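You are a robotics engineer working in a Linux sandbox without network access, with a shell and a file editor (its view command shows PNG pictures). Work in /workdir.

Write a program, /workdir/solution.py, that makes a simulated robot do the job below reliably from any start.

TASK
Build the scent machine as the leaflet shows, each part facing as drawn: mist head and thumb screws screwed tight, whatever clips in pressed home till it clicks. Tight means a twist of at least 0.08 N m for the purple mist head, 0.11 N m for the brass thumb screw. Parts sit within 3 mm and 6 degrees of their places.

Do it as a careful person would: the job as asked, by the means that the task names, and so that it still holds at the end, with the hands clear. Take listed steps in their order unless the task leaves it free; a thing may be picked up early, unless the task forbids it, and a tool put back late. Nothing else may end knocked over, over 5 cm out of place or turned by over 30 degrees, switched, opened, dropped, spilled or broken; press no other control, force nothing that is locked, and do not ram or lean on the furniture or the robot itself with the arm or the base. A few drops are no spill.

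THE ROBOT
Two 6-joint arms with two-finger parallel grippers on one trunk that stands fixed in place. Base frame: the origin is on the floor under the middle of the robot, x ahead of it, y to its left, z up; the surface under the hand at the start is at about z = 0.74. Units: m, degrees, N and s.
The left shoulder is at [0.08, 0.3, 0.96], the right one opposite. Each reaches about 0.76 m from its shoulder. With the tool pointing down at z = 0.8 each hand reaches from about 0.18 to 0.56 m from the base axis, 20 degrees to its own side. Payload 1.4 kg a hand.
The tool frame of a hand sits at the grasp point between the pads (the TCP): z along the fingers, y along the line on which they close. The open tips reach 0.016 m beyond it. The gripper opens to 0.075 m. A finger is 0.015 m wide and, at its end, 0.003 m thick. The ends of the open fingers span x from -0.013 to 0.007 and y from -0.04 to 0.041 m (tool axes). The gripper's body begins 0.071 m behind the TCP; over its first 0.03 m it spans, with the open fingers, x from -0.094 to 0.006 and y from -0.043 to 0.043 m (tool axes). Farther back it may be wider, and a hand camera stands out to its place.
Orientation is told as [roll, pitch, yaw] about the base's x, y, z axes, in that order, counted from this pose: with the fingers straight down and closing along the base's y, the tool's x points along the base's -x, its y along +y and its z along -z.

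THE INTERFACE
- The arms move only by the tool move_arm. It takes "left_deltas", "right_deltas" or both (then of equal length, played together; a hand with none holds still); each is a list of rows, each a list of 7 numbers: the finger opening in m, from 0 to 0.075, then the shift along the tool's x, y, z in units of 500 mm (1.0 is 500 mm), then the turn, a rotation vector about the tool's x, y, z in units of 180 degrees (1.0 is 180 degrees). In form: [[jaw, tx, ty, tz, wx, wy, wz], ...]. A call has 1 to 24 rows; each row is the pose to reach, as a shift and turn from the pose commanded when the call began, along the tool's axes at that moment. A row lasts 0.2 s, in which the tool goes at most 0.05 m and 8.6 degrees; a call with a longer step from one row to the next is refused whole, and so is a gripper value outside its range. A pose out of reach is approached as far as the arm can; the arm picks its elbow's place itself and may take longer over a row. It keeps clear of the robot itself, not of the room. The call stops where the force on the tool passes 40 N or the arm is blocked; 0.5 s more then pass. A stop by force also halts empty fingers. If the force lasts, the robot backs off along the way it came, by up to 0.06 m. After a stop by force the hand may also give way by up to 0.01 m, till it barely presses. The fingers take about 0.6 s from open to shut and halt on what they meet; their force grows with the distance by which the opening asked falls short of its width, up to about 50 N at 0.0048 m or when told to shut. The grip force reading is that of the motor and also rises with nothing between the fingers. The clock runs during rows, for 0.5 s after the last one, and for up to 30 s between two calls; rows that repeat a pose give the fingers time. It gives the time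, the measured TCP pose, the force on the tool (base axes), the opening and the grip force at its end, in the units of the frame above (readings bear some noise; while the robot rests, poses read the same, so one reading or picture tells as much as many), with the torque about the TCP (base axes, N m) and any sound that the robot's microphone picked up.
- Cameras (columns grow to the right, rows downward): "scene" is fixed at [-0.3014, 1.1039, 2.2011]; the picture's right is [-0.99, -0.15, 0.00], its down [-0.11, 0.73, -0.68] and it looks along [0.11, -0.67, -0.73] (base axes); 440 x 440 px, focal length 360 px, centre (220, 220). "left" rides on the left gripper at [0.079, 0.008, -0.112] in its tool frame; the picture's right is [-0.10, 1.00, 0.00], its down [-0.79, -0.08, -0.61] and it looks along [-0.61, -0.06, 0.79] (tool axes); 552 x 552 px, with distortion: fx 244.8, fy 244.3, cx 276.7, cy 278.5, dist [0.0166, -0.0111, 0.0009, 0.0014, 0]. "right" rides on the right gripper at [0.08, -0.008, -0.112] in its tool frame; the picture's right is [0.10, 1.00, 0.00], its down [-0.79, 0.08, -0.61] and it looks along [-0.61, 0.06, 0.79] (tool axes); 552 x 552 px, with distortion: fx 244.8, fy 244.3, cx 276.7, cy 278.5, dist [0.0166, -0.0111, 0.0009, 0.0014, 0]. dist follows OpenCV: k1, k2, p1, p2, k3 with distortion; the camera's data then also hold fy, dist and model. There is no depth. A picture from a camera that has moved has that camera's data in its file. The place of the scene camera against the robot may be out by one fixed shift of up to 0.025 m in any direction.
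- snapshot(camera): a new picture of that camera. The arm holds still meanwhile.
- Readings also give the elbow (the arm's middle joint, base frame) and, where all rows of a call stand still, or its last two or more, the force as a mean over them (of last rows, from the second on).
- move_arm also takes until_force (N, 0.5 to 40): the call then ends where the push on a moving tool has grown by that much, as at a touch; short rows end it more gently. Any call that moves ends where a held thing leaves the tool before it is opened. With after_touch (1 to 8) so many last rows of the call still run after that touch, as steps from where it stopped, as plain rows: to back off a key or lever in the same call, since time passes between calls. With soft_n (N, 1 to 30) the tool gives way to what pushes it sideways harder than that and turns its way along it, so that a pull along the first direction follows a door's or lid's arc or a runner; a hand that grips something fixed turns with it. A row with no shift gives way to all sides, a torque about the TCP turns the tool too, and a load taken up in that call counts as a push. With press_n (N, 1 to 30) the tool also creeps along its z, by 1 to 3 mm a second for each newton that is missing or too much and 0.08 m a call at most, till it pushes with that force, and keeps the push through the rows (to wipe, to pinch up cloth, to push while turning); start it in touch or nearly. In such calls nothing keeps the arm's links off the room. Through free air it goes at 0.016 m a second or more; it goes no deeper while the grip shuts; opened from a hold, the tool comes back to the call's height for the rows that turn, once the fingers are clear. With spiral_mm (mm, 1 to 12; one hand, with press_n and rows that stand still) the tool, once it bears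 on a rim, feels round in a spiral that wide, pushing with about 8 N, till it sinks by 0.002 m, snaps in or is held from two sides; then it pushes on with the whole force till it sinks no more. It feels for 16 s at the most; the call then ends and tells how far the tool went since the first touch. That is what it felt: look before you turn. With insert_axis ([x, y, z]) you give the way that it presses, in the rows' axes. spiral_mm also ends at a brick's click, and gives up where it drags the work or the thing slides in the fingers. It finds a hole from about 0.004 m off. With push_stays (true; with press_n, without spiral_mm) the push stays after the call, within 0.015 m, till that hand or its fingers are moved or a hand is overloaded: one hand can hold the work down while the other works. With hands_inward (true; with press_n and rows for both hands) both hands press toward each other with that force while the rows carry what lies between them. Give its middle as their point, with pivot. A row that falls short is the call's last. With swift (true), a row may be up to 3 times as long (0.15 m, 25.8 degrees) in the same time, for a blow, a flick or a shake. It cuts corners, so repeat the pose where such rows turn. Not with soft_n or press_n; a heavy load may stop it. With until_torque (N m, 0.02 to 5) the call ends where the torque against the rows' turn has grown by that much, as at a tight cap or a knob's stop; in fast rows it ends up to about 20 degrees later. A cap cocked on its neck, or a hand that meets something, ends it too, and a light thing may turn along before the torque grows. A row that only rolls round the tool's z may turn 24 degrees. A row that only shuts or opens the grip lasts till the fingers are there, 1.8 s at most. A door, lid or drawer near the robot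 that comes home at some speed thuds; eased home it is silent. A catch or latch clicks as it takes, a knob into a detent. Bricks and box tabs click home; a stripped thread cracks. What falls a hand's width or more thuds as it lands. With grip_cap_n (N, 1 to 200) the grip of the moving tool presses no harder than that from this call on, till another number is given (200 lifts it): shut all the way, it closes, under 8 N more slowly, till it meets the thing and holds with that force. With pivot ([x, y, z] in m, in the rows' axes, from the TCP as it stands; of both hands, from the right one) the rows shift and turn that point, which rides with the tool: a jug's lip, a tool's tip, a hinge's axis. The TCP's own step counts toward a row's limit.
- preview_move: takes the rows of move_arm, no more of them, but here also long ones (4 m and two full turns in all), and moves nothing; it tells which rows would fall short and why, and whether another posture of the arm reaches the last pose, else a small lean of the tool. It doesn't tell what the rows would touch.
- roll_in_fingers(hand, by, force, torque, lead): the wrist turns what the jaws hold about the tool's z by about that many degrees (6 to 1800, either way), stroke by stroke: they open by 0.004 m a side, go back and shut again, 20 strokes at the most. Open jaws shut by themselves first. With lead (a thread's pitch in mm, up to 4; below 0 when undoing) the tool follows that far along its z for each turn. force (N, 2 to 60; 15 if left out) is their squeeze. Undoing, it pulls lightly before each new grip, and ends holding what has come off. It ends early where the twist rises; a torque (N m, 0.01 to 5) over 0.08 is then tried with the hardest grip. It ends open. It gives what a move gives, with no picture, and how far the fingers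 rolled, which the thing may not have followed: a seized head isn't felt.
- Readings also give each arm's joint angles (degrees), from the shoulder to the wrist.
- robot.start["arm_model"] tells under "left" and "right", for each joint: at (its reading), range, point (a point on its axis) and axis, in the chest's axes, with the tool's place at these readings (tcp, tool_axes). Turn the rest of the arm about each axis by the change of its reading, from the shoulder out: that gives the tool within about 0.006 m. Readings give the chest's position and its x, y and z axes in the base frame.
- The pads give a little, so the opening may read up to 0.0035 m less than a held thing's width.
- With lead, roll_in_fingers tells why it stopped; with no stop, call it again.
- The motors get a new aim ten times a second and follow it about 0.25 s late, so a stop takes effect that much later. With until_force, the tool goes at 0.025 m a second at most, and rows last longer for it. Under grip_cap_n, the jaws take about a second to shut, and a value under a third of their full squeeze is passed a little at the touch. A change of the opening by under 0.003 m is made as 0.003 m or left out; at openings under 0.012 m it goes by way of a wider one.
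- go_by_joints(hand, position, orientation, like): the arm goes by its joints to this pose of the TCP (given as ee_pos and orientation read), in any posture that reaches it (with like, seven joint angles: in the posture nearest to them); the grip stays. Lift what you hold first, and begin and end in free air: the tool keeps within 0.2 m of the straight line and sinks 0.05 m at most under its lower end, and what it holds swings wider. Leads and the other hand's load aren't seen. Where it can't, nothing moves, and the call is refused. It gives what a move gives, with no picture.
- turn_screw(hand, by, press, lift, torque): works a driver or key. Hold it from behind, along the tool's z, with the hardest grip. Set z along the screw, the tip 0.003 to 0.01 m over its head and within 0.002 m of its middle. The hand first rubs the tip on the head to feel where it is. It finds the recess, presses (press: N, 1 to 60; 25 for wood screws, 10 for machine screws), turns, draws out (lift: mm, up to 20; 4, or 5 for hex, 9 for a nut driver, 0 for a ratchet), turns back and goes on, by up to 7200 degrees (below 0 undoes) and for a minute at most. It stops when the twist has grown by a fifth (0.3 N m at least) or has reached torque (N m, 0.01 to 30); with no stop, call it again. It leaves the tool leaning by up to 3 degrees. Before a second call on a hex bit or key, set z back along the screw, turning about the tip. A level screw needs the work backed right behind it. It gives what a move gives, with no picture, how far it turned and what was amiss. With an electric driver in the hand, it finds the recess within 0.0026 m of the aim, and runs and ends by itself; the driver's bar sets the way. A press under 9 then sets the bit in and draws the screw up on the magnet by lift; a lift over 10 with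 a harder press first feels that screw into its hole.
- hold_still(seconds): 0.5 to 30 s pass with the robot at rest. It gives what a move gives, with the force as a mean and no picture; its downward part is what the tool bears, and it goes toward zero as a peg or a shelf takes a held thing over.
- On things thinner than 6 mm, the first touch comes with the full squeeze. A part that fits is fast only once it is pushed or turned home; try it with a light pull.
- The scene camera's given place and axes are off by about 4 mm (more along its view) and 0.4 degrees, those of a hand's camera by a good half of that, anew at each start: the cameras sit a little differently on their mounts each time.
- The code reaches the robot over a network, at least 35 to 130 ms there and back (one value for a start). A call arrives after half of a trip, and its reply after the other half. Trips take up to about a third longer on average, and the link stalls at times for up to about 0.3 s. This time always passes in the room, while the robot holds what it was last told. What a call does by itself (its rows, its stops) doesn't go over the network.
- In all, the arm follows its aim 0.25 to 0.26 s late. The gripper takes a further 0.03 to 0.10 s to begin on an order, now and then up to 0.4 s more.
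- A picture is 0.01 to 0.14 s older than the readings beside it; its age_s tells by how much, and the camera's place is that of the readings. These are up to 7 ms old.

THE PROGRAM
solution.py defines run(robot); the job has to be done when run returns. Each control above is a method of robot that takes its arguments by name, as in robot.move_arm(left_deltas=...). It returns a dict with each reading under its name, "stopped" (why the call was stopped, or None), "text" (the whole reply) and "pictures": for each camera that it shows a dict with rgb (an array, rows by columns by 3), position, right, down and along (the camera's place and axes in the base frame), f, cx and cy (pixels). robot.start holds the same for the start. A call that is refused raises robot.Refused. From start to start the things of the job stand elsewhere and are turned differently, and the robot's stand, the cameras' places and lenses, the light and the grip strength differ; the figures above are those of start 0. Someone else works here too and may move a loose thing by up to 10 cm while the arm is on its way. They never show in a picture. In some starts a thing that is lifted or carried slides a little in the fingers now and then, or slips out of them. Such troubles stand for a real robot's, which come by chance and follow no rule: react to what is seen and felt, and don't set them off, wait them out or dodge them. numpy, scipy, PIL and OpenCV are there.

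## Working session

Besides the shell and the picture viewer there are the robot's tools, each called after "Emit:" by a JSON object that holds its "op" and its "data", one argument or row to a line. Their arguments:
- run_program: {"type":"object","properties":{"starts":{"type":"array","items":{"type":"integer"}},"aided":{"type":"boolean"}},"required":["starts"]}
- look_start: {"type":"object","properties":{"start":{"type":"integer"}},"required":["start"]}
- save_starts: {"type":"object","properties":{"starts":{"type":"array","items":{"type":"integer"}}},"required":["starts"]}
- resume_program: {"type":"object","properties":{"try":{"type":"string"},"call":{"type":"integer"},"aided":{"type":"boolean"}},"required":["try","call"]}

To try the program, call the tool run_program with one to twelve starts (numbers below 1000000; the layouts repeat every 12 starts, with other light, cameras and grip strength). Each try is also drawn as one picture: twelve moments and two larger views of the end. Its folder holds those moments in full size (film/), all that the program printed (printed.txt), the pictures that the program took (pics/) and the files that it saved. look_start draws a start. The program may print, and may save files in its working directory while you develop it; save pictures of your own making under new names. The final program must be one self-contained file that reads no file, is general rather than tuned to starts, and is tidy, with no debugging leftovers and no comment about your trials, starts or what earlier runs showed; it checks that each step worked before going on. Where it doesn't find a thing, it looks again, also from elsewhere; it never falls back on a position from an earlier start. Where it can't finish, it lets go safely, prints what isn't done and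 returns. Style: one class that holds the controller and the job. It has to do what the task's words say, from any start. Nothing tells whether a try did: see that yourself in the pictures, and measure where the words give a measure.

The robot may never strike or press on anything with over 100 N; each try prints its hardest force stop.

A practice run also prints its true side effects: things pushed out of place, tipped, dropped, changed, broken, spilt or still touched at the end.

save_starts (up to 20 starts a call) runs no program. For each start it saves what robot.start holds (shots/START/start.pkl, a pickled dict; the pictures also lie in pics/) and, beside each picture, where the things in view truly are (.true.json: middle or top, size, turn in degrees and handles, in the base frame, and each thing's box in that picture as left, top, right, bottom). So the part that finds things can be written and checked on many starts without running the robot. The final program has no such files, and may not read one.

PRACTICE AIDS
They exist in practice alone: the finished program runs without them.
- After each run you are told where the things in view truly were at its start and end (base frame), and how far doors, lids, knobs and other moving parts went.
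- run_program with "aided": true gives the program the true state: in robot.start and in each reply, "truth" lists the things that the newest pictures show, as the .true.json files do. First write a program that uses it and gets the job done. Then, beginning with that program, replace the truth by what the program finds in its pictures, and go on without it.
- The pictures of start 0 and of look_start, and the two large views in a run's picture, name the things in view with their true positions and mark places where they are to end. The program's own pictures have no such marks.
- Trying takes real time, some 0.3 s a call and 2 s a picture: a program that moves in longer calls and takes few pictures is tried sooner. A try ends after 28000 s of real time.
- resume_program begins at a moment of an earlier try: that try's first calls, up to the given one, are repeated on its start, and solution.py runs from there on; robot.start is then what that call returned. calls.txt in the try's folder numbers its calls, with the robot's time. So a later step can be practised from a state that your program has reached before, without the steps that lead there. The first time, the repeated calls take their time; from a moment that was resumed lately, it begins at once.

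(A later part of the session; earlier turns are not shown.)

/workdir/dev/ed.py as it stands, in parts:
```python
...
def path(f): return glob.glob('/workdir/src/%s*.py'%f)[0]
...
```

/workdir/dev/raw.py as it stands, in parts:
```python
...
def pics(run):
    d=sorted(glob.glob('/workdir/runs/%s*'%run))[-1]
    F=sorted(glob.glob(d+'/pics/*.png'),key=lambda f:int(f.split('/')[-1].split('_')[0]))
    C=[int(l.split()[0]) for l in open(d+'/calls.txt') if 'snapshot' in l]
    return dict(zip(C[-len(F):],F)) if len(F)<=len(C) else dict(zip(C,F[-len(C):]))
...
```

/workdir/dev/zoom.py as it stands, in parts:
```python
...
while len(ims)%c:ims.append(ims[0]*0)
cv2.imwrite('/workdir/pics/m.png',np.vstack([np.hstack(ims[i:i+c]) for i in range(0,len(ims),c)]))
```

Emit:
{"op": "run_program", "data": {
  "starts": [112,113,114,116,118,119,120,121,127]
}}

```text
start 112: the program ran to its end; ended at 7511 s after 3901 calls; force stops 0; side effects: none; picture: runs/061_start112/film.png
truly, at the start (base frame, m): scent machine chassis middle [0.559, -0.075, 0.784], turned -162.0 degrees; black fan middle [0.434, -0.394, 0.763], turned 92.0 degrees; yellow air filter middle [0.455, -0.375, 0.768], turned -90.0 degrees; air pump middle [0.712, -0.359, 0.765], turned -33.0 degrees; square oil bottle middle [0.551, -0.335, 0.769], turned 39.0 degrees; white suction tube middle [0.408, -0.515, 0.763], turned -135.0 degrees; white cover middle [0.623, 0.238, 0.794], turned -92.0 degrees; blue cell middle [0.569, 0.388, 0.747], turned -13.0 degrees; blue cell middle [0.483, 0.367, 0.758], turned 60.0 degrees; blue cell middle [0.4, 0.166, 0.754], turned -161.0 degrees; blue cell middle [0.377, 0.193, 0.747], turned 116.0 degrees; red cell strap middle [0.517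, 0.187, 0.751], turned -2.0 degrees; green circuit card middle [0.571, -0.237, 0.746], turned 169.0 degrees; orange air bridge middle [0.705, -0.229, 0.747], turned -178.0 degrees; purple mist head middle [0.496, -0.34, 0.761], turned 14.0 degrees; brass thumb screw middle [0.748, -0.44, 0.75], turned 169.0 degrees
truly, at the end (base frame, m): scent machine chassis middle [0.432, -0.089, 0.784], turned -90.0 degrees; white cover middle [0.431, -0.089, 0.791], turned -90.0 degrees; purple mist head middle [0.457, -0.157, 0.804], turned -122.0 degrees; brass thumb screw middle [0.383, -0.185, 0.819], turned -54.0 degrees; brass thumb screw middle [0.48, -0.055, 0.819], turned 28.0 degrees; silver nozzle middle [0.517, -0.312, 0.756], turned 97.0 degrees; black timer wheel middle [0.385, -0.134, 0.827], turned -32.0 degrees; machine fittings board middle [0.553, -0.375, 0.763], turned -90.0 degrees; machine parts board middle [0.531, 0.232, 0.745], turned -95.0 degrees
 384 s: the cell is in.
 491 s: the cell is in.
 596 s: the cell is in.
 703 s: the cell is in.
 838 s: the card is in.
 983 s: the strap is in.
1046 s: the filter is in.
1174 s: the fan is in.
1235 s: the bottle is in.
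1317 s: the pump is in.
1386 s: the tube is in.
1519 s: the bridge is in.
1724 s: the mist head is in.
1790 s: the cover is in.
2230 s: the screw is in.
2595 s: the screw is in.
2665 s: the wheel is in.
2702 s: starting over, since the nozzle has to be taken in another way.
2963 s: starting over, since the nozzle does not go in.
3047 s: starting over, since the nozzle has to be taken in another way.
3295 s: starting over, since the left hand did not get through its move (None).
3437 s: starting over, since the nozzle is not where it was.
3499 s: starting over, since the nozzle has to be taken in another way.
3631 s: starting over, since the nozzle has to be taken in another way.
4055 s: starting over, since the nozzle is not to be found.
4249 s: starting over, since the left hand did not get through its move (None).
4438 s: starting over, since the nozzle has to be taken in another way.
4945 s: starting over, since the nozzle does not go in.
4958 s: starting over, since the right hand did not get through its move (stopped in row 2 (right hand): the held thing left the tool; the commanded pose is now the measured one).
5328 s: starting over, since the nozzle is not to be found.
5477 s: starting over, since the nozzle is not where it was.
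5717 s: starting over, since the left hand did not get through its move (None).
5862 s: starting over, since the left hand did not get through its move (None).
6016 s: starting over, since the left hand did not get through its move (None).
6162 s: starting over, since the left hand did not get through its move (None).
6424 s: starting over, since the nozzle is not to be found.
6592 s: starting over, since there was no way to take the nozzle.
6776 s: starting over, since the nozzle is not where it was.
7162 s: starting over, since the nozzle is not to be found.
7327 s: starting over, since the left hand did not get through its move (None).
7482 s: starting over, since the nozzle is not in the fingers as it should be.
7482 s: giving up, since the nozzle could not be fitted. Not done: nozzle.

start 113: the program ran to its end; ended at 2862 s after 1753 calls; force stops 0; side effects: none; picture: runs/061_start113/film.png
truly, at the start (base frame, m): scent machine chassis middle [0.604, -0.113, 0.784], turned -119.0 degrees; black fan middle [0.563, -0.44, 0.766], turned -47.0 degrees; yellow air filter middle [0.44, -0.427, 0.768], turned -90.0 degrees; air pump middle [0.712, -0.397, 0.765], turned -30.0 degrees; square oil bottle middle [0.556, -0.516, 0.769], turned -12.0 degrees; white suction tube middle [0.604, -0.409, 0.769], turned -67.0 degrees; white cover middle [0.622, 0.185, 0.794], turned -90.0 degrees; blue cell middle [0.519, 0.247, 0.758], turned 119.0 degrees; blue cell middle [0.4, 0.329, 0.747], turned 175.0 degrees; blue cell middle [0.46, 0.046, 0.754], turned -84.0 degrees; blue cell middle [0.393, 0.175, 0.752], turned -153.0 degrees; red cell strap middle [0.517, 0.13, 0.751], turned 0.0 degrees; green circuit card middle [0.524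, -0.383, 0.75], turned 167.0 degrees; purple mist head middle [0.41, -0.239, 0.755], turned 88.0 degrees; brass thumb screw middle [0.624, -0.474, 0.758], turned -48.0 degrees; brass thumb screw middle [0.663, -0.459, 0.758], turned -85.0 degrees
truly, at the end (base frame, m): scent machine chassis middle [0.442, -0.079, 0.784], turned -91.0 degrees; white cover middle [0.442, -0.079, 0.791], turned -91.0 degrees; brass thumb screw middle [0.392, -0.174, 0.819], turned -32.0 degrees; brass thumb screw middle [0.491, -0.046, 0.819], turned -152.0 degrees; silver nozzle middle [0.465, -0.147, 0.829], turned -131.0 degrees; black timer wheel middle [0.394, -0.123, 0.827], turned -106.0 degrees; machine fittings board middle [0.539, -0.428, 0.763], turned -90.0 degrees
 405 s: the cell is in.
 514 s: the cell is in.
 590 s: the cell is in.
 709 s: the cell is in.
 837 s: the card is in.
 937 s: the strap is in.
 996 s: the filter is in.
1084 s: the fan is in.
1141 s: the bottle is in.
1188 s: the pump is in.
1262 s: the tube is in.
1450 s: starting over, since the bridge does not sit in its place.
1586 s: the bridge is in.
1773 s: the mist head is in.
1842 s: the cover is in.
1912 s: starting over, since the screw does not sit in its place.
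2348 s: starting over, since the screw is not tight.
2420 s: the screw is in.
2722 s: the screw is in.
2789 s: the wheel is in.
2858 s: the nozzle is in.
2858 s: the scent machine is built.

start 114: the program ran to its end; ended at 2474 s after 1493 calls; force stops 0; side effects: none; picture: runs/061_start114/film.png
truly, at the start (base frame, m): scent machine chassis middle [0.52, 0.075, 0.784], turned 175.0 degrees; black fan middle [0.413, -0.368, 0.76], turned 175.0 degrees; yellow air filter middle [0.453, -0.225, 0.768], turned -90.0 degrees; air pump middle [0.593, -0.132, 0.771], turned 96.0 degrees; square oil bottle middle [0.637, -0.323, 0.769], turned -56.0 degrees; white suction tube middle [0.562, -0.183, 0.769], turned 133.0 degrees; white cover middle [0.622, 0.385, 0.794], turned -90.0 degrees; blue cell middle [0.395, 0.401, 0.747], turned 104.0 degrees; blue cell middle [0.465, 0.413, 0.753], turned 43.0 degrees; blue cell middle [0.386, 0.533, 0.747], turned 24.0 degrees; red cell strap middle [0.488, 0.236, 0.745], turned 88.0 degrees; green circuit card middle [0.392, -0.082, 0.744], turned -141.0 degrees; orange air bridge middle [0.65, -0.261, 0.753], turned 173.0 degrees; purple mist head middle [0.514, -0.179, 0.761], turned -34.0 degrees; brass thumb screw middle [0.696, -0.083, 0.752], turned 30.0 degrees; brass thumb screw middle [0.399, -0.219, 0.752], turned -164.0 degrees
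truly, at the end (base frame, m): scent machine chassis middle [0.444, 0.113, 0.784], turned -89.0 degrees; white cover middle [0.444, 0.113, 0.791], turned -90.0 degrees; brass thumb screw middle [0.492, 0.148, 0.819], turned -40.0 degrees; brass thumb screw middle [0.397, 0.017, 0.819], turned 127.0 degrees; silver nozzle middle [0.47, 0.045, 0.828], turned -122.0 degrees; black timer wheel middle [0.398, 0.068, 0.827], turned 177.0 degrees; machine parts board middle [0.553, 0.385, 0.745], turned -90.0 degrees
 412 s: the cell is in.
 484 s: the cell is in.
 563 s: the cell is in.
 630 s: the cell is in.
 659 s: starting over, since the right hand did not get through its move (stopped in row 2 (right hand): the held thing left the tool; the commanded pose is now the measured one).
 747 s: the card is in.
 830 s: the strap is in.
 884 s: the filter is in.
 971 s: the fan is in.
1022 s: the bottle is in.
1109 s: the pump is in.
1185 s: the tube is in.
1286 s: the bridge is in.
1520 s: the mist head is in.
1581 s: the cover is in.
1644 s: starting over, since the screw does not sit in its place.
1913 s: the screw is in.
2334 s: the screw is in.
2408 s: the wheel is in.
2469 s: the nozzle is in.
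2469 s: the scent machine is built.

start 116: the program ran to its end; ended at 2571 s after 1582 calls; force stops 0; side effects: none; picture: runs/061_start116/film.png
truly, at the start (base frame, m): scent machine chassis middle [0.506, 0.051, 0.784], turned -93.0 degrees; black fan middle [0.401, -0.284, 0.76], turned 106.0 degrees; yellow air filter middle [0.471, -0.297, 0.768], turned -90.0 degrees; air pump middle [0.53, -0.134, 0.765], turned -171.0 degrees; square oil bottle middle [0.61, -0.298, 0.769], turned 176.0 degrees; white suction tube middle [0.464, -0.255, 0.769], turned 48.0 degrees; white cover middle [0.622, 0.349, 0.794], turned -89.0 degrees; blue cell middle [0.393, 0.465, 0.747], turned -81.0 degrees; blue cell middle [0.467, 0.429, 0.756], turned -89.0 degrees; blue cell middle [0.386, 0.295, 0.747], turned 133.0 degrees; blue cell middle [0.546, 0.496, 0.747], turned 0.0 degrees; red cell strap middle [0.518, 0.292, 0.751], turned 1.0 degrees; green circuit card middle [0.448, -0.121, 0.744], turned -113.0 degrees; orange air bridge middle [0.617, -0.184, 0.753], turned -9.0 degrees; purple mist head middle [0.686, -0.133, 0.755], turned -12.0 degrees; brass thumb screw middle [0.663, -0.352, 0.758], turned 167.0 degrees
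truly, at the end (base frame, m): scent machine chassis middle [0.434, 0.086, 0.784], turned -92.0 degrees; white cover middle [0.434, 0.086, 0.791], turned -92.0 degrees; brass thumb screw middle [0.483, 0.119, 0.819], turned -170.0 degrees; brass thumb screw middle [0.383, -0.008, 0.819], turned 4.0 degrees; silver nozzle middle [0.457, 0.017, 0.829], turned 32.0 degrees; black timer wheel middle [0.386, 0.043, 0.827], turned 85.0 degrees; machine parts board middle [0.553, 0.348, 0.745], turned -89.0 degrees
 337 s: starting over, since the cell does not sit in its place.
 404 s: the cell is in.
 474 s: the cell is in.
 548 s: the cell is in.
 611 s: the cell is in.
 734 s: the card is in.
 843 s: the strap is in.
 936 s: the filter is in.
1073 s: the fan is in.
1130 s: the bottle is in.
1180 s: the pump is in.
1257 s: the tube is in.
1321 s: the bridge is in.
1560 s: the mist head is in.
1620 s: the cover is in.
1939 s: the screw is in.
2453 s: the screw is in.
2507 s: the wheel is in.
2566 s: the nozzle is in.
2566 s: the scent machine is built.

start 118: the program ran to its end; ended at 2455 s after 1496 calls; force stops 0; side effects: none; picture: runs/061_start118/film.png
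truly, at the start (base frame, m): scent machine chassis middle [0.566, -0.055, 0.784], turned -6.0 degrees; black fan middle [0.451, -0.322, 0.766], turned 74.0 degrees; yellow air filter middle [0.403, -0.375, 0.768], turned -90.0 degrees; air pump middle [0.443, -0.374, 0.771], turned 125.0 degrees; square oil bottle middle [0.538, -0.33, 0.769], turned -90.0 degrees; white suction tube middle [0.649, -0.228, 0.763], turned 72.0 degrees; white cover middle [0.572, 0.235, 0.794], turned -90.0 degrees; blue cell middle [0.343, 0.294, 0.752], turned 147.0 degrees; blue cell middle [0.422, 0.252, 0.753], turned -147.0 degrees; blue cell middle [0.43, 0.378, 0.747], turned 1.0 degrees; blue cell middle [0.478, 0.318, 0.756], turned -90.0 degrees; red cell strap middle [0.467, 0.18, 0.751], turned 0.0 degrees; green circuit card middle [0.345, -0.269, 0.745], turned 75.0 degrees; orange air bridge middle [0.56, -0.433, 0.753], turned 177.0 degrees; purple mist head middle [0.625, -0.475, 0.761], turned 51.0 degrees; brass thumb screw middle [0.624, -0.339, 0.758], turned 33.0 degrees
truly, at the end (base frame, m): scent machine chassis middle [0.409, -0.075, 0.784], turned -91.0 degrees; white cover middle [0.408, -0.074, 0.791], turned -90.0 degrees; brass thumb screw middle [0.457, -0.041, 0.819], turned -177.0 degrees; brass thumb screw middle [0.36, -0.17, 0.819], turned -134.0 degrees; silver nozzle middle [0.433, -0.142, 0.829], turned 84.0 degrees; black timer wheel middle [0.361, -0.119, 0.827], turned 91.0 degrees; machine fittings board middle [0.503, -0.376, 0.763], turned -90.0 degrees; machine parts board middle [0.504, 0.235, 0.745], turned -90.0 degrees
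 355 s: the cell is in.
 426 s: the cell is in.
 537 s: the cell is in.
 649 s: the cell is in.
 774 s: the card is in.
 878 s: the strap is in.
 932 s: the filter is in.
1028 s: the fan is in.
1040 s: starting over, since the bottle is not where it was.
1100 s: the bottle is in.
1194 s: the pump is in.
1258 s: the tube is in.
1324 s: the bridge is in.
1537 s: the mist head is in.
1602 s: the cover is in.
1970 s: the screw is in.
2289 s: the screw is in.
2345 s: the wheel is in.
2381 s: starting over, since the nozzle has to be taken in another way.
2451 s: the nozzle is in.
2451 s: the scent machine is built.

start 119: the program ran to its end; ended at 2792 s after 1664 calls; force stops 0; side effects: none; picture: runs/061_start119/film.png
truly, at the start (base frame, m): scent machine chassis middle [0.587, 0.073, 0.784], turned -116.0 degrees; black fan middle [0.572, -0.387, 0.746], turned 6.0 degrees; yellow air filter middle [0.453, -0.225, 0.768], turned -90.0 degrees; air pump middle [0.597, -0.138, 0.771], turned -80.0 degrees; square oil bottle middle [0.657, -0.304, 0.769], turned 72.0 degrees; white suction tube middle [0.415, -0.221, 0.773], turned 169.0 degrees; white cover middle [0.622, 0.385, 0.794], turned -90.0 degrees; blue cell middle [0.521, 0.528, 0.747], turned 10.0 degrees; blue cell middle [0.452, 0.288, 0.753], turned -99.0 degrees; blue cell middle [0.565, 0.235, 0.747], turned 177.0 degrees; blue cell middle [0.419, 0.553, 0.747], turned -140.0 degrees; red cell strap middle [0.517, 0.33, 0.751], turned 0.0 degrees; green circuit card middle [0.551, -0.119, 0.75], turned -41.0 degrees; orange air bridge middle [0.509, -0.166, 0.753], turned -104.0 degrees; purple mist head middle [0.479, -0.303, 0.761], turned 25.0 degrees; brass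 thumb screw middle [0.462, -0.371, 0.752], turned 155.0 degrees
truly, at the end (base frame, m): scent machine chassis middle [0.43, 0.036, 0.784], turned -89.0 degrees; white cover middle [0.43, 0.036, 0.791], turned -89.0 degrees; brass thumb screw middle [0.383, -0.06, 0.819], turned 122.0 degrees; brass thumb screw middle [0.477, 0.071, 0.819], turned -158.0 degrees; silver nozzle middle [0.456, -0.031, 0.828], turned -173.0 degrees; black timer wheel middle [0.384, -0.009, 0.827], turned -166.0 degrees; machine parts board middle [0.558, 0.382, 0.745], turned -89.0 degrees
 336 s: the cell is in.
 363 s: starting over, since the left hand did not get through its move (stopped in row 7 (left hand): the held thing left the tool; the commanded pose is now the measured one).
 441 s: the cell is in.
 500 s: starting over, since the cell does not sit in its place.
 606 s: the cell is in.
 729 s: the cell is in.
 869 s: the card is in.
 932 s: the strap is in.
 993 s: the filter is in.
1127 s: the fan is in.
1221 s: the bottle is in.
1304 s: the pump is in.
1377 s: the tube is in.
1439 s: the bridge is in.
1631 s: the mist head is in.
1700 s: the cover is in.
2058 s: the screw is in.
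2315 s: starting over, since the screw does not go in.
2658 s: the screw is in.
2720 s: the wheel is in.
2786 s: the nozzle is in.
2786 s: the scent machine is built.

start 120: the program ran to its end; ended at 2495 s after 1455 calls; force stops 0; side effects: none; picture: runs/061_start120/film.png
truly, at the start (base frame, m): scent machine chassis middle [0.51, -0.123, 0.784], turned 97.0 degrees; black fan middle [0.524, -0.287, 0.76], turned 25.0 degrees; yellow air filter middle [0.412, -0.449, 0.768], turned -90.0 degrees; air pump middle [0.628, -0.402, 0.771], turned -40.0 degrees; square oil bottle middle [0.567, -0.437, 0.769], turned 28.0 degrees; white cover middle [0.572, 0.185, 0.794], turned -90.0 degrees; blue cell middle [0.343, 0.3, 0.747], turned -69.0 degrees; blue cell middle [0.42, 0.18, 0.753], turned 40.0 degrees; blue cell middle [0.448, 0.268, 0.756], turned -90.0 degrees; blue cell middle [0.428, 0.103, 0.753], turned 107.0 degrees; red cell strap middle [0.467, 0.13, 0.751], turned 0.0 degrees; green circuit card middle [0.361, -0.555, 0.746], turned -77.0 degrees; orange air bridge middle [0.46, -0.416, 0.753], turned 100.0 degrees; purple mist head middle [0.592, -0.338, 0.761], turned -168.0 degrees; brass thumb screw middle [0.344, -0.45, 0.752], turned 67.0 degrees; silver nozzle middle [0.405, 0.333, 0.749], turned 165.0 degrees
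truly, at the end (base frame, m): scent machine chassis middle [0.403, -0.095, 0.784], turned -92.0 degrees; white cover middle [0.403, -0.095, 0.791], turned -92.0 degrees; purple mist head middle [0.426, -0.164, 0.804], turned -92.0 degrees; brass thumb screw middle [0.452, -0.062, 0.819], turned -151.0 degrees; brass thumb screw middle [0.352, -0.189, 0.819], turned 161.0 degrees; silver nozzle middle [0.426, -0.164, 0.83], turned -16.0 degrees; black timer wheel middle [0.355, -0.138, 0.827], turned -79.0 degrees; machine fittings board middle [0.512, -0.45, 0.763], turned -90.0 degrees; machine parts board middle [0.505, 0.187, 0.745], turned -90.0 degrees
 401 s: the cell is in.
 476 s: the cell is in.
 562 s: the cell is in.
 642 s: the cell is in.
 784 s: the card is in.
 853 s: the strap is in.
 918 s: the filter is in.
1007 s: the fan is in.
1062 s: the bottle is in.
1119 s: the pump is in.
1179 s: the tube is in.
1197 s: starting over, since the bridge is not where it was.
1284 s: the bridge is in.
1481 s: the mist head is in.
1550 s: the cover is in.
1975 s: the screw is in.
2311 s: the screw is in.
2371 s: the wheel is in.
2415 s: starting over, since the nozzle has to be taken in another way.
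2490 s: the nozzle is in.
2490 s: the scent machine is built.

start 121: the program ran to its end; ended at 3404 s after 2161 calls; force stops 0; side effects: none; picture: runs/061_start121/film.png
truly, at the start (base frame, m): scent machine chassis middle [0.575, -0.076, 0.784], turned 43.0 degrees; black fan middle [0.544, -0.309, 0.766], turned -104.0 degrees; yellow air filter middle [0.453, -0.375, 0.768], turned -90.0 degrees; air pump middle [0.395, -0.315, 0.765], turned 93.0 degrees; square oil bottle middle [0.48, -0.448, 0.769], turned 180.0 degrees; white suction tube middle [0.67, -0.288, 0.769], turned -111.0 degrees; white cover middle [0.622, 0.235, 0.794], turned -90.0 degrees; blue cell middle [0.404, 0.299, 0.755], turned 14.0 degrees; blue cell middle [0.46, 0.052, 0.747], turned 35.0 degrees; blue cell middle [0.384, 0.195, 0.747], turned 25.0 degrees; blue cell middle [0.499, 0.335, 0.758], turned -4.0 degrees; red cell strap middle [0.517, 0.18, 0.751], turned 0.0 degrees; orange air bridge middle [0.494, -0.279, 0.753], turned 55.0 degrees; purple mist head middle [0.605, -0.406, 0.761], turned -170.0 degrees; brass thumb screw middle [0.423, -0.495, 0.758], turned 59.0 degrees; brass thumb screw middle [0.666, -0.446, 0.758], turned -125.0 degrees
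truly, at the end (base frame, m): scent machine chassis middle [0.432, -0.076, 0.784], turned -90.0 degrees; white cover middle [0.432, -0.075, 0.791], turned -90.0 degrees; brass thumb screw middle [0.48, -0.042, 0.819], turned -8.0 degrees; brass thumb screw middle [0.383, -0.171, 0.819], turned 43.0 degrees; silver nozzle middle [0.456, -0.144, 0.829], turned -20.0 degrees; black timer wheel middle [0.385, -0.12, 0.827], turned 11.0 degrees; machine fittings board middle [0.553, -0.375, 0.763], turned -90.0 degrees
 438 s: the cell is in.
 505 s: the cell is in.
 606 s: the cell is in.
 676 s: the cell is in.
 811 s: the card is in.
 876 s: the strap is in.
 928 s: the filter is in.
1014 s: the fan is in.
1101 s: the bottle is in.
1152 s: the pump is in.
1303 s: starting over, since the tube is not in the fingers as it should be.
1519 s: starting over, since the tube does not go in.
1601 s: the tube is in.
1692 s: the bridge is in.
1877 s: the mist head is in.
1941 s: the cover is in.
1957 s: starting over, since the screw is not where it was.
2200 s: starting over, since the screw does not go in.
2655 s: the screw is in.
2903 s: starting over, since the screw does not go in.
3229 s: the screw is in.
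3290 s: the wheel is in.
3329 s: starting over, since the nozzle has to be taken in another way.
3400 s: the nozzle is in.
3400 s: the scent machine is built.

start 127: the program ran to its end; ended at 2604 s after 1590 calls; force stops 0; side effects: none; picture: runs/061_start127/film.png
truly, at the start (base frame, m): scent machine chassis middle [0.536, -0.005, 0.784], turned -30.0 degrees; black fan middle [0.612, -0.446, 0.766], turned -31.0 degrees; air pump middle [0.692, -0.396, 0.771], turned -61.0 degrees; square oil bottle middle [0.622, -0.238, 0.769], turned -156.0 degrees; white suction tube middle [0.404, -0.195, 0.763], turned -110.0 degrees; white cover middle [0.622, 0.285, 0.794], turned -90.0 degrees; blue cell middle [0.47, 0.402, 0.758], turned 136.0 degrees; blue cell middle [0.438, 0.316, 0.755], turned 161.0 degrees; blue cell middle [0.448, 0.121, 0.747], turned 0.0 degrees; blue cell middle [0.528, 0.368, 0.756], turned -90.0 degrees; red cell strap middle [0.517, 0.23, 0.751], turned 0.0 degrees; green circuit card middle [0.534, -0.181, 0.744], turned 4.0 degrees; orange air bridge middle [0.557, -0.287, 0.753], turned 35.0 degrees; purple mist head middle [0.605, -0.348, 0.761], turned 152.0 degrees; brass thumb screw middle [0.704, -0.175, 0.752], turned 98.0 degrees; brass thumb screw middle [0.403, -0.322, 0.752], turned -86.0 degrees
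truly, at the end (base frame, m): scent machine chassis middle [0.437, 0.019, 0.784], turned -90.0 degrees; white cover middle [0.438, 0.02, 0.791], turned -90.0 degrees; brass thumb screw middle [0.485, 0.054, 0.819], turned 68.0 degrees; brass thumb screw middle [0.39, -0.077, 0.819], turned -166.0 degrees; silver nozzle middle [0.463, -0.049, 0.829], turned -119.0 degrees; black timer wheel middle [0.39, -0.026, 0.827], turned 37.0 degrees; machine parts board middle [0.554, 0.285, 0.745], turned -90.0 degrees; machine fittings board middle [0.582, -0.338, 0.763], turned -88.0 degrees
 470 s: the cell is in.
 558 s: starting over, since the cell does not sit in its place.
 633 s: the cell is in.
 735 s: the cell is in.
 784 s: starting over, since the cell does not sit in its place.
 852 s: the cell is in.
 980 s: the card is in.
1038 s: the strap is in.
1123 s: the filter is in.
1216 s: the fan is in.
1294 s: the bottle is in.
1346 s: the pump is in.
1410 s: the tube is in.
1465 s: the bridge is in.
1692 s: the mist head is in.
1756 s: the cover is in.
2103 s: the screw is in.
2119 s: starting over, since the screw is not where it was.
2480 s: the screw is in.
2544 s: the wheel is in.
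2599 s: the nozzle is in.
2599 s: the scent machine is built.
```

```bash
cd /workdir; cmp solution.py /tmp/sol_061.py && echo same; ls runs/061_start112; ls runs/061_start112/pics | wc -l; ls runs/061_start112/pics | tail -5; head -c 900 runs/061_start112/calls.txt; echo; grep -n "" runs/061_start112/calls.txt | sed -n '1600,1606p' | cut -c1-250
```

```text
same
calls.txt
film
film.png
pics
printed.txt
solution.py
2422
979_right.png
982_right.json
982_right.png
986_right.json
986_right.png
1 0.9 s go_by_joints
2 1.9 s go_by_joints
3 3.8 s move_arm
4 3.9 s snapshot
5 6.9 s move_arm
6 7.0 s snapshot
7 10.3 s move_arm
8 10.3 s snapshot
9 12.2 s move_arm
10 12.3 s snapshot
11 15.5 s move_arm
12 15.6 s snapshot
13 18.4 s move_arm
14 18.4 s snapshot
15 20.1 s move_arm
16 20.1 s snapshot
17 22.6 s move_arm
18 22.7 s snapshot
19 26.3 s move_arm
20 28.1 s move_arm
21 28.2 s snapshot
22 31.2 s move_arm
23 31.3 s snapshot
24 34.5 s move_arm
25 34.6 s snapshot
26 36.4 s move_arm
27 36.5 s snapshot
28 39.7 s move_arm
29 39.8 s snapshot
30 42.6 s move_arm
31 42.7 s snapshot
32 44.3 s move_arm
33 44.4 s snapshot
34 46.8 s move_arm
35 46.9 s snapshot
36 70.7 s move_arm
37 70.7 s snapshot
38 73.6 s move_arm
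39 73.7 s snapshot
40 79.1 s move_arm
41 80.1 s move_arm
42 80.2 s snapshot
43 82.7 s move_arm
44 82.8 s snapshot
45 88.2 s move_arm
46 89.0 s move_arm
47 89.1 s snapshot
48 91.2 s move
1600:1600 2721.4 s snapshot
1601:1601 2722.7 s move_arm
1602:1602 2723.9 s move_arm
1603:1603 2725.1 s move_arm
1604:1604 2725.9 s move_arm
1605:1605 2726.7 s move_arm
1606:1606 2727.5 s move_arm
```

View /workdir/runs/061_start112/film.png

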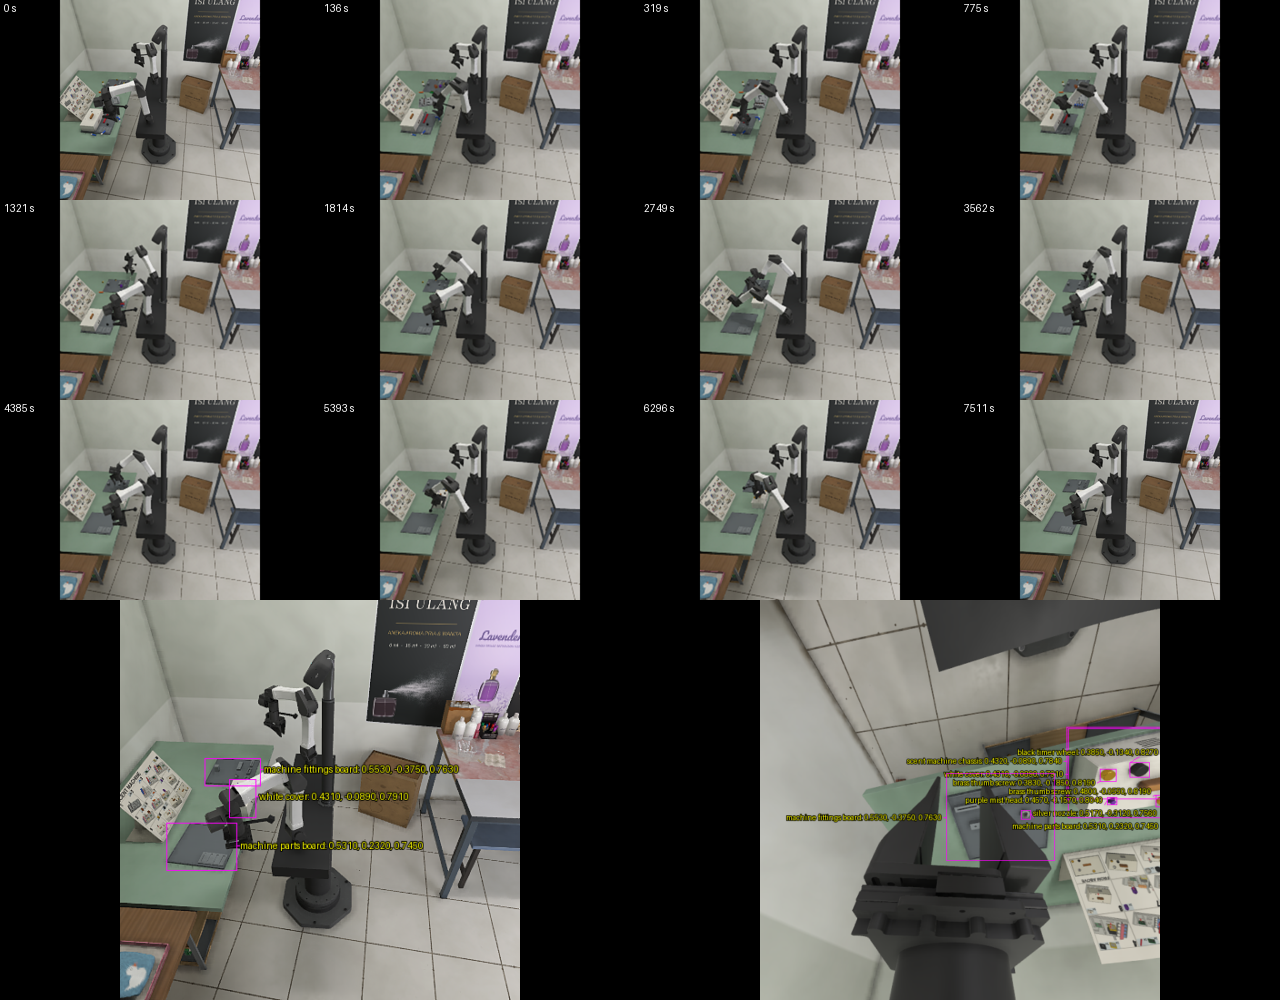

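```bash
cd /workdir; cat runs/061_start112/pics/1600_*.json | head -c 900; echo; python3 - <<'E'
import re,glob
L=[l.split() for l in open('runs/061_start112/calls.txt')]
snaps=[(int(l[0]),float(l[1])) for l in L if l[3]=='snapshot' and 2660<float(l[1])<3310]
print(len(snaps));print(' '.join('%d:%d'%s for s in snaps))
E
sed -n 1,200p src/b_shapes.py | grep -n -i "nozzle\|RESTING" ; grep -n "nozzle" src/[cdn]_*.py | cut -c1-200
```

```text
92
1569:2664 1571:2668 1573:2673 1576:2683 1582:2690 1596:2709 1598:2713 1600:2721 1609:2731 1614:2746 1616:2749 1628:2766 1631:2773 1633:2775 1635:2777 1642:2783 1644:2784 1658:2814 1660:2815 1662:2816 1669:2823 1682:2851 1684:2852 1690:2857 1703:2885 1705:2887 1707:2888 1714:2895 1716:2896 1730:2925 1732:2926 1738:2932 1740:2933 1754:2963 1769:2989 1771:2993 1774:3024 1780:3031 1796:3054 1798:3058 1800:3064 1802:3068 1804:3076 1806:3080 1808:3088 1810:3092 1812:3096 1815:3104 1817:3107 1819:3111 1822:3119 1824:3121 1826:3129 1828:3132 1830:3141 1832:3144 1835:3158 1837:3161 1839:3164 1842:3170 1844:3172 1846:3174 1848:3178 1850:3180 1852:3183 1854:3188 1856:3190 1859:3196 1861:3199 1863:3203 1866:3209 1868:3212 1870:3213 1872:3218 1874:3220 1876:3223 1878:3226 1880:3231 1882:3234 1884:3236 1886:3238 1888:3240 1890:3243 1892:3245 1895:3252 1897:3261 1899:3265 1901:3276 1903:3279 1911:3301 1913:3303 1915:3309
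66:    "nozzle": solid([cylinder(22, -9.5, 1.5, None), cylinder(22, 1.5, 9.5, "white", top=10), disc(5, 9.5, "black")]),
69:RESTING = {kind: about("x", [0, 90]) for kind in ("bottle", "pump", "nozzle", "filter", "fan", "wheel")} | {
src/d_search.py:219:    """The turn that stands the nozzle's upright model at T on its head, if near views show no spout on top."""
src/d_search.py:250:    side = dict(bridge=holes_side, bottle=neck_side, filter=pleats_way, nozzle=spout_side, card=chips_side).get(kind)
src/d_search.py:263:    """How much each pixel suggests a part: by its colour, the nozzle also by its hole and the fan by its hub."""
src/d_search.py:269:    if kind == "nozzle":
src/n_see.py:230:        if part.kind == "nozzle":
src/n_see.py:261:            blur = 0.3 if kind == "nozzle" else min(SHAPES[kind].radius / 20, 1.5)cat: 'runs/061_start112/pics/1600_*.json': No such file or directory
```

```bash
cd /workdir; sed -n 76,304p src/n_see.py | grep -v '#DBG' | cut -c1-170
```

```text
            scores[apart(T, starts[-1])[0] < 120] = -1
        score = partial(likeness, rest, thing.shape)
        starts, scores = climb(score, np.array(starts), spread([14, 14, 0], [0, 0, 7]), self.rng, 6)
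        if thing.kind == "leaflet":
            thing.T = starts[scores.argmax()] if scores.max() > 0.25 else None
            return thing.T is not None
        turns = about("z", np.arange(0, 360, 90 if "tray" in thing.kind else 180))
        best, thing.T = 0.0, None

        def try_out(poses, doubt):
            nonlocal best
            shown = self.showing(thing, poses[0], views)[:4]
            for T in poses:
                if thing.kind == "parts tray" and self.cover.T is not None and on_front_half(T, self.cover):
                    continue
                fits = [self.sight(thing, view, T, doubt) for view in shown]
                merits = [fit.count * max(fit.support - 0.45, 0) for fit in fits]
                if sum(merits) > best:
                    best, thing.T = sum(merits), levelled(fits[np.argmax(merits)].T, T[2, 3])

        for start in starts[scores > 0.7 * scores.max()]:
            try_out(start @ turns, doubt)
        if thing.kind == "parts tray" and self.cover.T is not None:
            try_out([levelled(self.cover.T @ COVER_TO_TRAY, 0)], doubt)
        if thing.T is not None:
            try_out(thing.T @ turns, doubt / 2)
        return thing.T is not None

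    def calibrate_arms(self, views):
        """Finds the large things, and from them how far the arms' readings are off."""
        def take(marks, doubt):
            found = [self.sight(t, view, t.T, doubt) for t in marks for view in self.showing(t, t.T, views)]
            return [s for s in found if s.support > max(0.5, 0.72 * max(s.support for s in found))]

        sightings = []
        for thing in self.large.values():
            doubt = 7 if sightings else 20
            if self.find_large(thing, views, doubt) and thing.kind in LANDMARKS:
                sightings += take([thing], doubt)
                if sightings:
                    self.errors = calibrate(self.errors, sightings, self.mount)
                    self.place_cameras(views)
        self.marks = [thing for thing in self.others() if thing.kind in LANDMARKS]
        sightings = take(self.marks, 2)
        if sightings:
            self.errors = calibrate(self.errors, sightings, self.mount)
            self.place_cameras(views)
        for view in views:
            self.anchor(view)
        self.drift = {hand: np.eye(4) for hand in SIDE}

    def follow(self, thing, views, doubt):
        """Sets a large thing's pose by the view that shows it best; tells whether one shows it well."""
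        seen = max((self.sight(thing, view, thing.T, doubt) for view in views), key=lambda s: s.support, default=None)
        if seen and seen.support > 0.55:
            thing.T = seen.T
        return seen and seen.support > 0.55

    def follow_tray(self, view):
        """Notes if a view shows that the nearest tray has been pushed, and all that lies on it with it."""
        tray = min(self.marks, key=lambda thing: apart(thing.T, view.T)[0], default=self.chassis)
        seen = tray is not self.chassis and self.sight(tray, view, tray.T, 15)
        off = np.abs(step_between(tray.T, seen.T)) if seen and seen.support > 0.62 and seen.count > 300 else np.zeros(6)
        if off[2] < 5 and norm(off[3:5]) < 1.5 and (norm(off[:2]) > 12 or off[5] > 3):
            riders = [thing for thing in self.others(tray) if thing.place is None and on_tray(tray.T, thing)]
            motion = levelled(seen.T, 0) @ inv(tray.T)
            for thing in (tray, *riders):
                thing.T = motion @ thing.T

    def ground(self, *left_out):
        """What loose parts may rest on."""
        relief = relief_of(t for t in self.others(*left_out) if t.kind != "leaflet")
        return SimpleNamespace(relief=relief, wide=widened(relief, 2), narrow=widened(relief, -3))

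    def find_table(self, views):
        """Outlines the table top."""
        points = np.stack(np.broadcast_arrays(*np.mgrid[200:900:10, -780:781:10], 0), -1)
        votes, weights = 0.0, 0.4
        for view in views:
            pixels = project(view, points)[0]
            weight = pick_pixels(view.free, pixels)
            votes += weight * colour_table()[pick_pixels(view.codes, pixels), COLOUR_INDEX["table"]]
            weights += weight
        top = cv2.morphologyEx((votes / weights > 0.5).astype("u1"), cv2.MORPH_OPEN, np.ones((3, 3)))
        corners = np.concatenate([points[top > 0]] + [apply(t.T, t.shape.corners) for t in self.marks])
        self.table = np.zeros(MAP_SIZE, "u1")
        cv2.fillConvexPoly(self.table, cv2.convexHull((corners[:, :2] - MAP_CORNER)[:, ::-1].astype("i4")), 1)

    def seeing(self, point, views, part, count=5):
        """The nearest views that have a point in sight."""
        others = self.others(part)
        around = point + np.array([(0, 0, 4), (12, 0, 4), (-12, 0, 4), (0, 12, 4), (0, -12, 4)])
        views = sorted(views, key=lambda view: norm(view.T[:3, 3] - point))
        return list(islice((view for view in views if in_sight(view, around, others).mean() > 0.5), count))

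    def judge(self, part, views, T, cov, prior=None):
        """Fits a part's edges, starting at T, and rates the result by edges and colours together."""
        others = [t for t in self.others(part) if apart(t.T, T)[0] < t.shape.radius + 150]
        pairs = [(view, part.shape, np.eye(4), others) for view in views]
        fit = fit_edges(pairs, T, cov, prior=prior, slack=0.2 if views[0].T is views[-1].T else 0.8)
        fit.likeness = likeness(views, part.shape, fit.T[None], others)[0]
        fit.merit = fit.support + min(0.6 * fit.likeness, 0.6 * fit.support + 0.1)
        return fit

    def refit(self, part, views, T, cov):
        """The best of several fits of a part that is believed at T with this covariance."""
        def surprise(poses):
            off = step_between(T, poses)
            return 0.006 * (off @ inv(cov) * off).sum(-1)

        coloured = climb(lambda poses: likeness(views, part.shape, poses) - surprise(poses),
                         np.array([T] * 3), cov, self.rng, 6)[0]
        drawn = nudged(T, self.rng.multivariate_normal(np.zeros(6), cov, 6))
        fits = [self.judge(part, views, start, cov, T) for start in (T, *coloured, *drawn)]
        return max(fits, key=lambda fit: fit.merit - surprise(fit.T))

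    def fit_about(self, part, views, point, ground):
        """The resting pose in which a part best explains what the views show around a point of its colour."""
        def score(T):
            return likeness(views, part.shape, T) - 0.03 * unrest(ground, part.kind, T)

        def best_of(turns, count, cov, rounds):
            turns = np.repeat(turns, 1 + 300 // len(turns), 0)
            within = self.rng.normal(size=(len(turns), 3)) * (1 + 0.3 * np.abs(part.shape.corners).max(0))
            T = at(*point) @ turns @ at(*(within - colour_middle(part.shape)).T)
            for _ in range(2):
                T = at(*np.outer(-ray / ray[2], np.clip(gap_over(ground.narrow, apply(T, hull)), -25, 25))) @ T
            return climb(score, T[np.argsort(-score(T))[:count]], cov, self.rng, rounds, 20)

        def tried(T, cov):
            fit = self.judge(part, views, T, cov)
            fit.merit -= 0.03 * unrest(ground, part.kind, fit.T)
            fit.rank = fit.merit - oddness(part.kind, fit.T)
            return fit

        ray = unit(np.sum([unit(view.T[:3, 3] - point) for view in views], 0) + [0, 0, 0.3])
        hull, yaws, far = hull_points(part.kind), about("z", np.arange(0, 360, 10)), 1 + part.shape.radius / 8
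        square = [best_of(yaws @ turn, 4, spread([far, far, 1], [0, 0, 10]), 5) for turn in RESTING[part.kind]]
        top = max(scores.max() for _, scores in square)
        if top < 0.06:
            return None
        turns = nudged(np.eye(4), np.c_[np.zeros((900, 3)), Rotation.random(900, self.rng).as_rotvec(True)])
        T, scores = best_of(turns, 8, spread([4, 4, 3], 14), 4)
        T = np.r_[T, [poses[scores.argmax()] for poses, scores in square]]
        T, scores = climb(score, T, spread(2, 8), self.rng, 5, 24)
        flat, free = spread([3, 3, 1.5], [1, 1, 8]), spread([3, 3, 2], 8)
        fits = [tried(T[k], free) for k in np.argsort(-scores)[:4]]
        fits += [tried(poses[k], flat) for n, (poses, scores) in enumerate(square)
                 for k in np.argsort(-scores)[:2] if scores[k] > 0.6 * top or n == 0]
        if part.kind == "nozzle":
            fits.append(tried(at(*point[:2], height(ground.narrow, point) + 9.5), flat))
        best = max(fits, key=lambda fit: fit.rank)
        if best.merit > 0.4:
            starts = nudged(best.T, np.outer([0, 0, 0, 90, 180, 270], [0, 0, 0, 0, 0, 1]))
            starts = np.r_[starts[3:], at(z=[-4, -8, -12]) @ best.T,
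                           climb(score, starts, spread([far, far, 2], [3, 3, 8]), self.rng, 6, 30)[0]]
            fits += [tried(T, spread([3, 3, 2], 5)) for T in starts]
        return max(fits, key=lambda fit: fit.rank)

    def search(self, parts, views, ruled_out):
        """Searches the views for parts whose place is not known, the most striking colours first."""
        grid = np.stack(np.mgrid[260:820:4, -700:700:4], -1)
        ground = self.ground()
        heights = height(ground.narrow, grid)[..., None] + np.array([7.0, 18, 31, 43])
        points = np.stack(np.broadcast_arrays(grid[..., :1], grid[..., 1:], heights), -1).astype("f4")
        inside = height(widened(self.table, 6), grid)[..., None]
        boards = [t for t in self.others() if t.kind == "leaflet"]
        views = [without(view, boards) for view in views]
        bulky, spots = [t for t in self.others() if t.kind in HEAVY], []
        for view in views:
            pixels, depth = project(view, points)
            spots.append((pixel_index(view.free, pixels), (1e5 / np.maximum(depth, 200) ** 2).astype("f2"),
                          np.float32(0.3) + np.float32(0.7) * without(view, bulky).free))
        for kind in sorted({part.kind for part in parts}, key=list(SHAPES).index):
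            wanted, colour = [part for part in parts if part.kind == kind], main_colour(SHAPES[kind])
            rest = [without(view, self.others(), CONFUSED.get(colour, [colour])) for view in views]
            votes, weights = 0.0, 1.0
            for view, (k, weight, open_ground) in zip(rest, spots):
                weight = weight * view.free.take(k)
                votes, weights = votes + weight * (signs_of(kind, view) * open_ground).take(k), weights + weight
            blur = 0.3 if kind == "nozzle" else min(SHAPES[kind].radius / 20, 1.5)
            votes = cv2.GaussianBlur((votes / weights).astype("f4"), (0, 0), blur) * inside
            found, ground = [], self.ground()
            for _ in range(len(wanted) + 11):
                k = np.unravel_index(votes.argmax(), votes.shape)
                if votes[k] < 0.04 or sum(fit.merit > SURE for fit in found) >= len(wanted):
                    break
                point, shown, vote = points[k].astype(float), self.seeing(points[k], rest, wanted[0]), votes[k]
                votes[norm(grid - point[:2], axis=-1) < 18] = 0
                fit = self.fit_about(wanted[0], shown, point, ground) if shown else None
                known = [other.T for other in found] + [T for what, T in ruled_out if what == kind]
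                if fit and fit.merit > POSSIBLE and all(apart(fit.T, T)[0] > 10 for T in known):
                    fit.T, fit.rank = right_way_up(kind, shown, fit.T), fit.rank + vote / 2
                    found.append(fit)
                    near = (norm(grid - fit.T[:2, 3], axis=-1) < 70) & (fit.merit > LIKELY)
                    near[near] = (depth_in(SHAPES[kind], apply(inv(fit.T), points[near])) > -8).any(-1)
                    votes[near] = 0
                    if len(wanted) > 1 and fit.merit > LIKELY:
                        rest = [without(view, [SimpleNamespace(shape=SHAPES[kind], T=fit.T)]) for view in rest]
            for part, fit in zip(wanted, sorted(found, key=lambda fit: -fit.rank)):
                part.T, part.merit = fit.T, fit.merit

    def anchor(self, view):
        """Corrects a view's pose, and its arm's, by the things that stand still; tells whether they fit the view."""
        tool = view.T @ inv(self.mount[view.hand])
        pairs = [(view, t.shape, inv(tool) @ t.T, self.others(t)) for t in self.marks]
        fit = fit_edges(pairs, tool, spread(1.2, 0.25), (4, 3, 2, 1.5))
        if fit.support > 0.45 and fit.count > 80:
            self.drift[view.hand], view.T = (tool @ inv(fit.T) @ T for T in (self.drift[view.hand], view.T))
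        return fit.support > 0.45 or fit.count < 300
```

```bash
cd /workdir; ls runs/061_start112/pics | grep png | sort -n | sed -n '1,8p;560,600p' | tr '\n' ' '; echo; ls runs/061_start112/pics | grep png | sort -n | tail -3; cat runs/061_start112/pics/979_right.json | tr -d ' \n' | head -c 700; echo; sed -n 215,280p src/d_search.py; cat dev/rv.py | head -30
```

```text
000_left.png 000_right.png 000_scene.png 004_left.png 007_left.png 009_left.png 012_left.png 014_left.png 2358_left.png 2360_left.png 2362_left.png 2364_left.png 2366_left.png 2368_left.png 2370_left.png 2373_left.png 2375_left.png 2378_left.png 2381_left.png 2384_right.png 2386_right.png 2389_left.png 2391_left.png 2394_right.png 2396_right.png 2404_left.png 2406_left.png 2408_left.png 2410_left.png 2412_left.png 2414_left.png 2416_left.png 2419_left.png 2421_left.png 2423_left.png 2425_left.png 2427_left.png 2430_right.png 2432_right.png 2434_right.png 2436_right.png 2438_right.png 2441_right.png 2444_right.png 2446_right.png 2448_right.png 2450_right.png 2452_right.png 2454_right.png 
3962_right.png
3964_right.png
3970_right.png
{"position":[0.4638,-0.3035,0.8643],"right":[-0.9926,-0.0358,-0.1158],"down":[-0.1053,-0.2179,0.9703],"along":[-0.0599,0.9753,0.2126],"f":244.8,"cx":276.7,"cy":278.5,"fy":244.3,"dist":[0.0166,-0.0111,0.0009,0.0014,0],"model":"radial","age_s":0.022}
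    return turns[scores.argmax()]


def spout_side(views, T):
    """The turn that stands the nozzle's upright model at T on its head, if near views show no spout on top."""
    spots, contrasts = apply(T, apply(about("z", np.arange(0, 360, 45)), np.array([[0.7, 0, 9.5], [3.9, 0, 9.5]]))), []
    for view in views:
        pixels, depth = project(view, spots)
        if T[2, 2] > 0.8 and depth.max() < 240 and pick_pixels(view.free, pixels).all():
            hole, ring = pick_pixels(view.image.sum(2), pixels).T
            contrasts.append(1 - hole.mean() / np.percentile(ring, 25))
    print("spout", np.round(contrasts, 2))  #DBG
    return at(z=-4) @ about("x", 180) @ at(z=4) if contrasts and max(contrasts) < 0.2 else np.eye(4)


def pleats_way(views, T):
    """The turn about its face that brings the filter's model at T to have its pleats run as the views show them."""
    steps, score = np.arange(-13, 13, 0.8), 0.3 * (abs(T[2, 2]) - abs(T[2, 0]))
    for view in views:
        facing = T[:3, 1] @ unit(view.T[:3, 3] - T[:3, 3])
        face = np.stack(np.broadcast_arrays(steps[:, None], 4 * np.sign(facing), steps), -1)
        shades = pick_pixels(view.image[..., 2], project(view, apply(T, face))[0])
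        across, along = (np.median(np.abs(np.diff(shades.mean(axis)))) for axis in (1, 0))
        score += facing ** 2 * (across - along) / (across + along + 20)
    return about("y", 90 * (score < 0))


def chips_side(views, T):
    """The half turn that brings the card's model at T to have its chips and contacts where the views show them."""
    scores = likeness(views, SHAPES["card"], T @ EITHER_WAY)
    return EITHER_WAY[scores.argmax() * (scores.max() > max(scores[0] + 0.04, 0.45))]


def right_way_up(kind, views, T, up=(0, 0, 1)):
    """A part's pose, put right by its small features where its outline fits in several ways, else with its top up."""
    side = dict(bridge=holes_side, bottle=neck_side, filter=pleats_way, nozzle=spout_side, card=chips_side).get(kind)
    poses = (T @ side(views, T) if side else T) @ LOOK_ALIKE.get(kind, np.eye(4)[None])
    return poses[(poses[:, :3, 2] @ up).argmax()]


def dips_in(image, size):
    """By how much each pixel is darker than those around it, within that size, on all sides."""
    slant = np.eye(int(0.35 * size) * 2 + 1)
    lines = np.ones((1, size)), np.ones((size, 1)), slant, slant[::-1]
    return np.min([cv2.morphologyEx(image, cv2.MORPH_CLOSE, line.astype("u1")) for line in lines], 0) - image


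def signs_of(kind, view):
    """How much each pixel suggests a part: by its colour, the nozzle also by its hole and the fan by its hub."""
    colour, grey = main_colour(SHAPES[kind]), view.image.min(2).astype("f4") / 64
    fits = colour_table()[view.codes, COLOUR_INDEX[colour]]
    signs = cv2.blur(fits, (3, 3))
    if colour in ("white", "black"):
        signs -= cv2.medianBlur((255 * fits).astype("u1"), 61) / 255
    if kind == "nozzle":
        return 0.25 * signs + cv2.dilate(np.clip(dips_in(grey, 13) / 50, 0, 1), np.ones((5, 5)))
    if kind == "fan":
        return 0.3 * signs + 2 * cv2.blur(fits, (35, 35)) * np.clip(dips_in(-cv2.blur(grey, (5, 5)), 31) / 50, 0, 1)
    return signs


def calibrate(errors, sightings, mounts):
    """Fits the arms' errors and the landmarks' places to all sightings of landmarks; gives the errors."""
    marks = list({id(s.thing): s.thing for s in sightings}.values())
    usual = np.r_[[2.0] * 6, [0.5] * 3, 4, 4, 6, [0.8] * 3, [0.15] * 3]
    stacks = []
"""rebuild views of a run offline"""
import sys,re,os;sys.path.insert(0,'/workdir/dev')
from devrun import *
import raw
class Run:
    def __init__(s,run):
        s.d='/workdir/runs/'+run;s.P=raw.pics(run);s.ck=[];s.nom={}
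        for k in range(18):
            f=s.d+'/ck_s%d.pkl'%k
            if os.path.exists(f):s.ck.append((pickle.loads(zlib.decompress(open(f,'rb').read()))[0],f,k))
        for v in restore(s.d+'/ck_stock.pkl').views:
            if v.hand not in s.nom:s.nom[v.hand]=inv(forward(v.hand,v.q))@s.cam(raw.load(s.P[v.n]))
    def cam(s,p):
        T=at(*(1000*np.array(p['position'])-[0,0,TABLE_HEIGHT]));T[:3,:3]=Rotation.from_matrix(np.array([p['right'],p['down'],p['along']]).T).as_matrix();return T
    def state(s,n):
        f,k=[(f,k) for m,f,k in s.ck if m<n][-1];b=restore(f);b.true=b.save=lambda *a:None;return b,STEPS[k]
    def view(s,b,n,jaw=75):
        p=raw.load(s.P[n]);h='left' if 'left' in s.P[n] else 'right'
        if h not in s.nom:return None
        q=inverse(h,s.cam(p)@inv(s.nom[h]))[0];g=table_gain(p['rgb'])
        v=make_view(p,b.gain[h] if g is None else g,true_pose(h,b.errors[h],q)@b.mount[h]);v.hand,v.q,v.jaw,v.n=h,q,jaw,n;b.mask_fingers(v);return v
```

```bash
cd /workdir; cat > dev/sheet.py <<'E'
"""sheet.py RUN lo hi [crop x0 y0 size] [tile]: contact sheet of an unaided run's pictures by call number"""
import sys,glob,os,cv2,numpy as np
run,lo,hi=sys.argv[1],int(sys.argv[2]),int(sys.argv[3]);d='/workdir/runs/'+run
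x0,y0,sz=map(int,sys.argv[4:7]) if len(sys.argv)>6 else (0,0,552);tile=int(sys.argv[7]) if len(sys.argv)>7 else 250
only=set(map(int,sys.argv[8].split(','))) if len(sys.argv)>8 else None
S=[(int(l.split()[0]),float(l.split()[1])) for l in open(d+'/calls.txt') if 'snapshot' in l]
P=sorted((p for p in glob.glob(d+'/pics/*.png') if not os.path.basename(p).startswith('000')),key=lambda p:int(os.path.basename(p).split('_')[0]))
assert len(S)==len(P),(len(S),len(P))
T=[]
for (n,t),p in zip(S,P):
    if lo<=n<=hi and (not only or n in only):
        im=cv2.resize(cv2.imread(p)[y0:y0+sz,x0:x0+sz],(tile,tile),interpolation=cv2.INTER_CUBIC if sz<tile else cv2.INTER_AREA)
        cv2.putText(im,'%d %s %ds'%(n,p.split('_')[-1][0],t),(3,14),0,.45,(0,255,255),1);T.append(im)
c=1500//tile
while len(T)%c:T.append(T[0]*0)
cv2.imwrite('/workdir/pics/m.png',np.vstack([np.hstack(T[k:k+c]) for k in range(0,len(T),c)]))
E
python3 dev/sheet.py 061_start112 1570 1716 150 90 260 250
```

```text
(no output)
```

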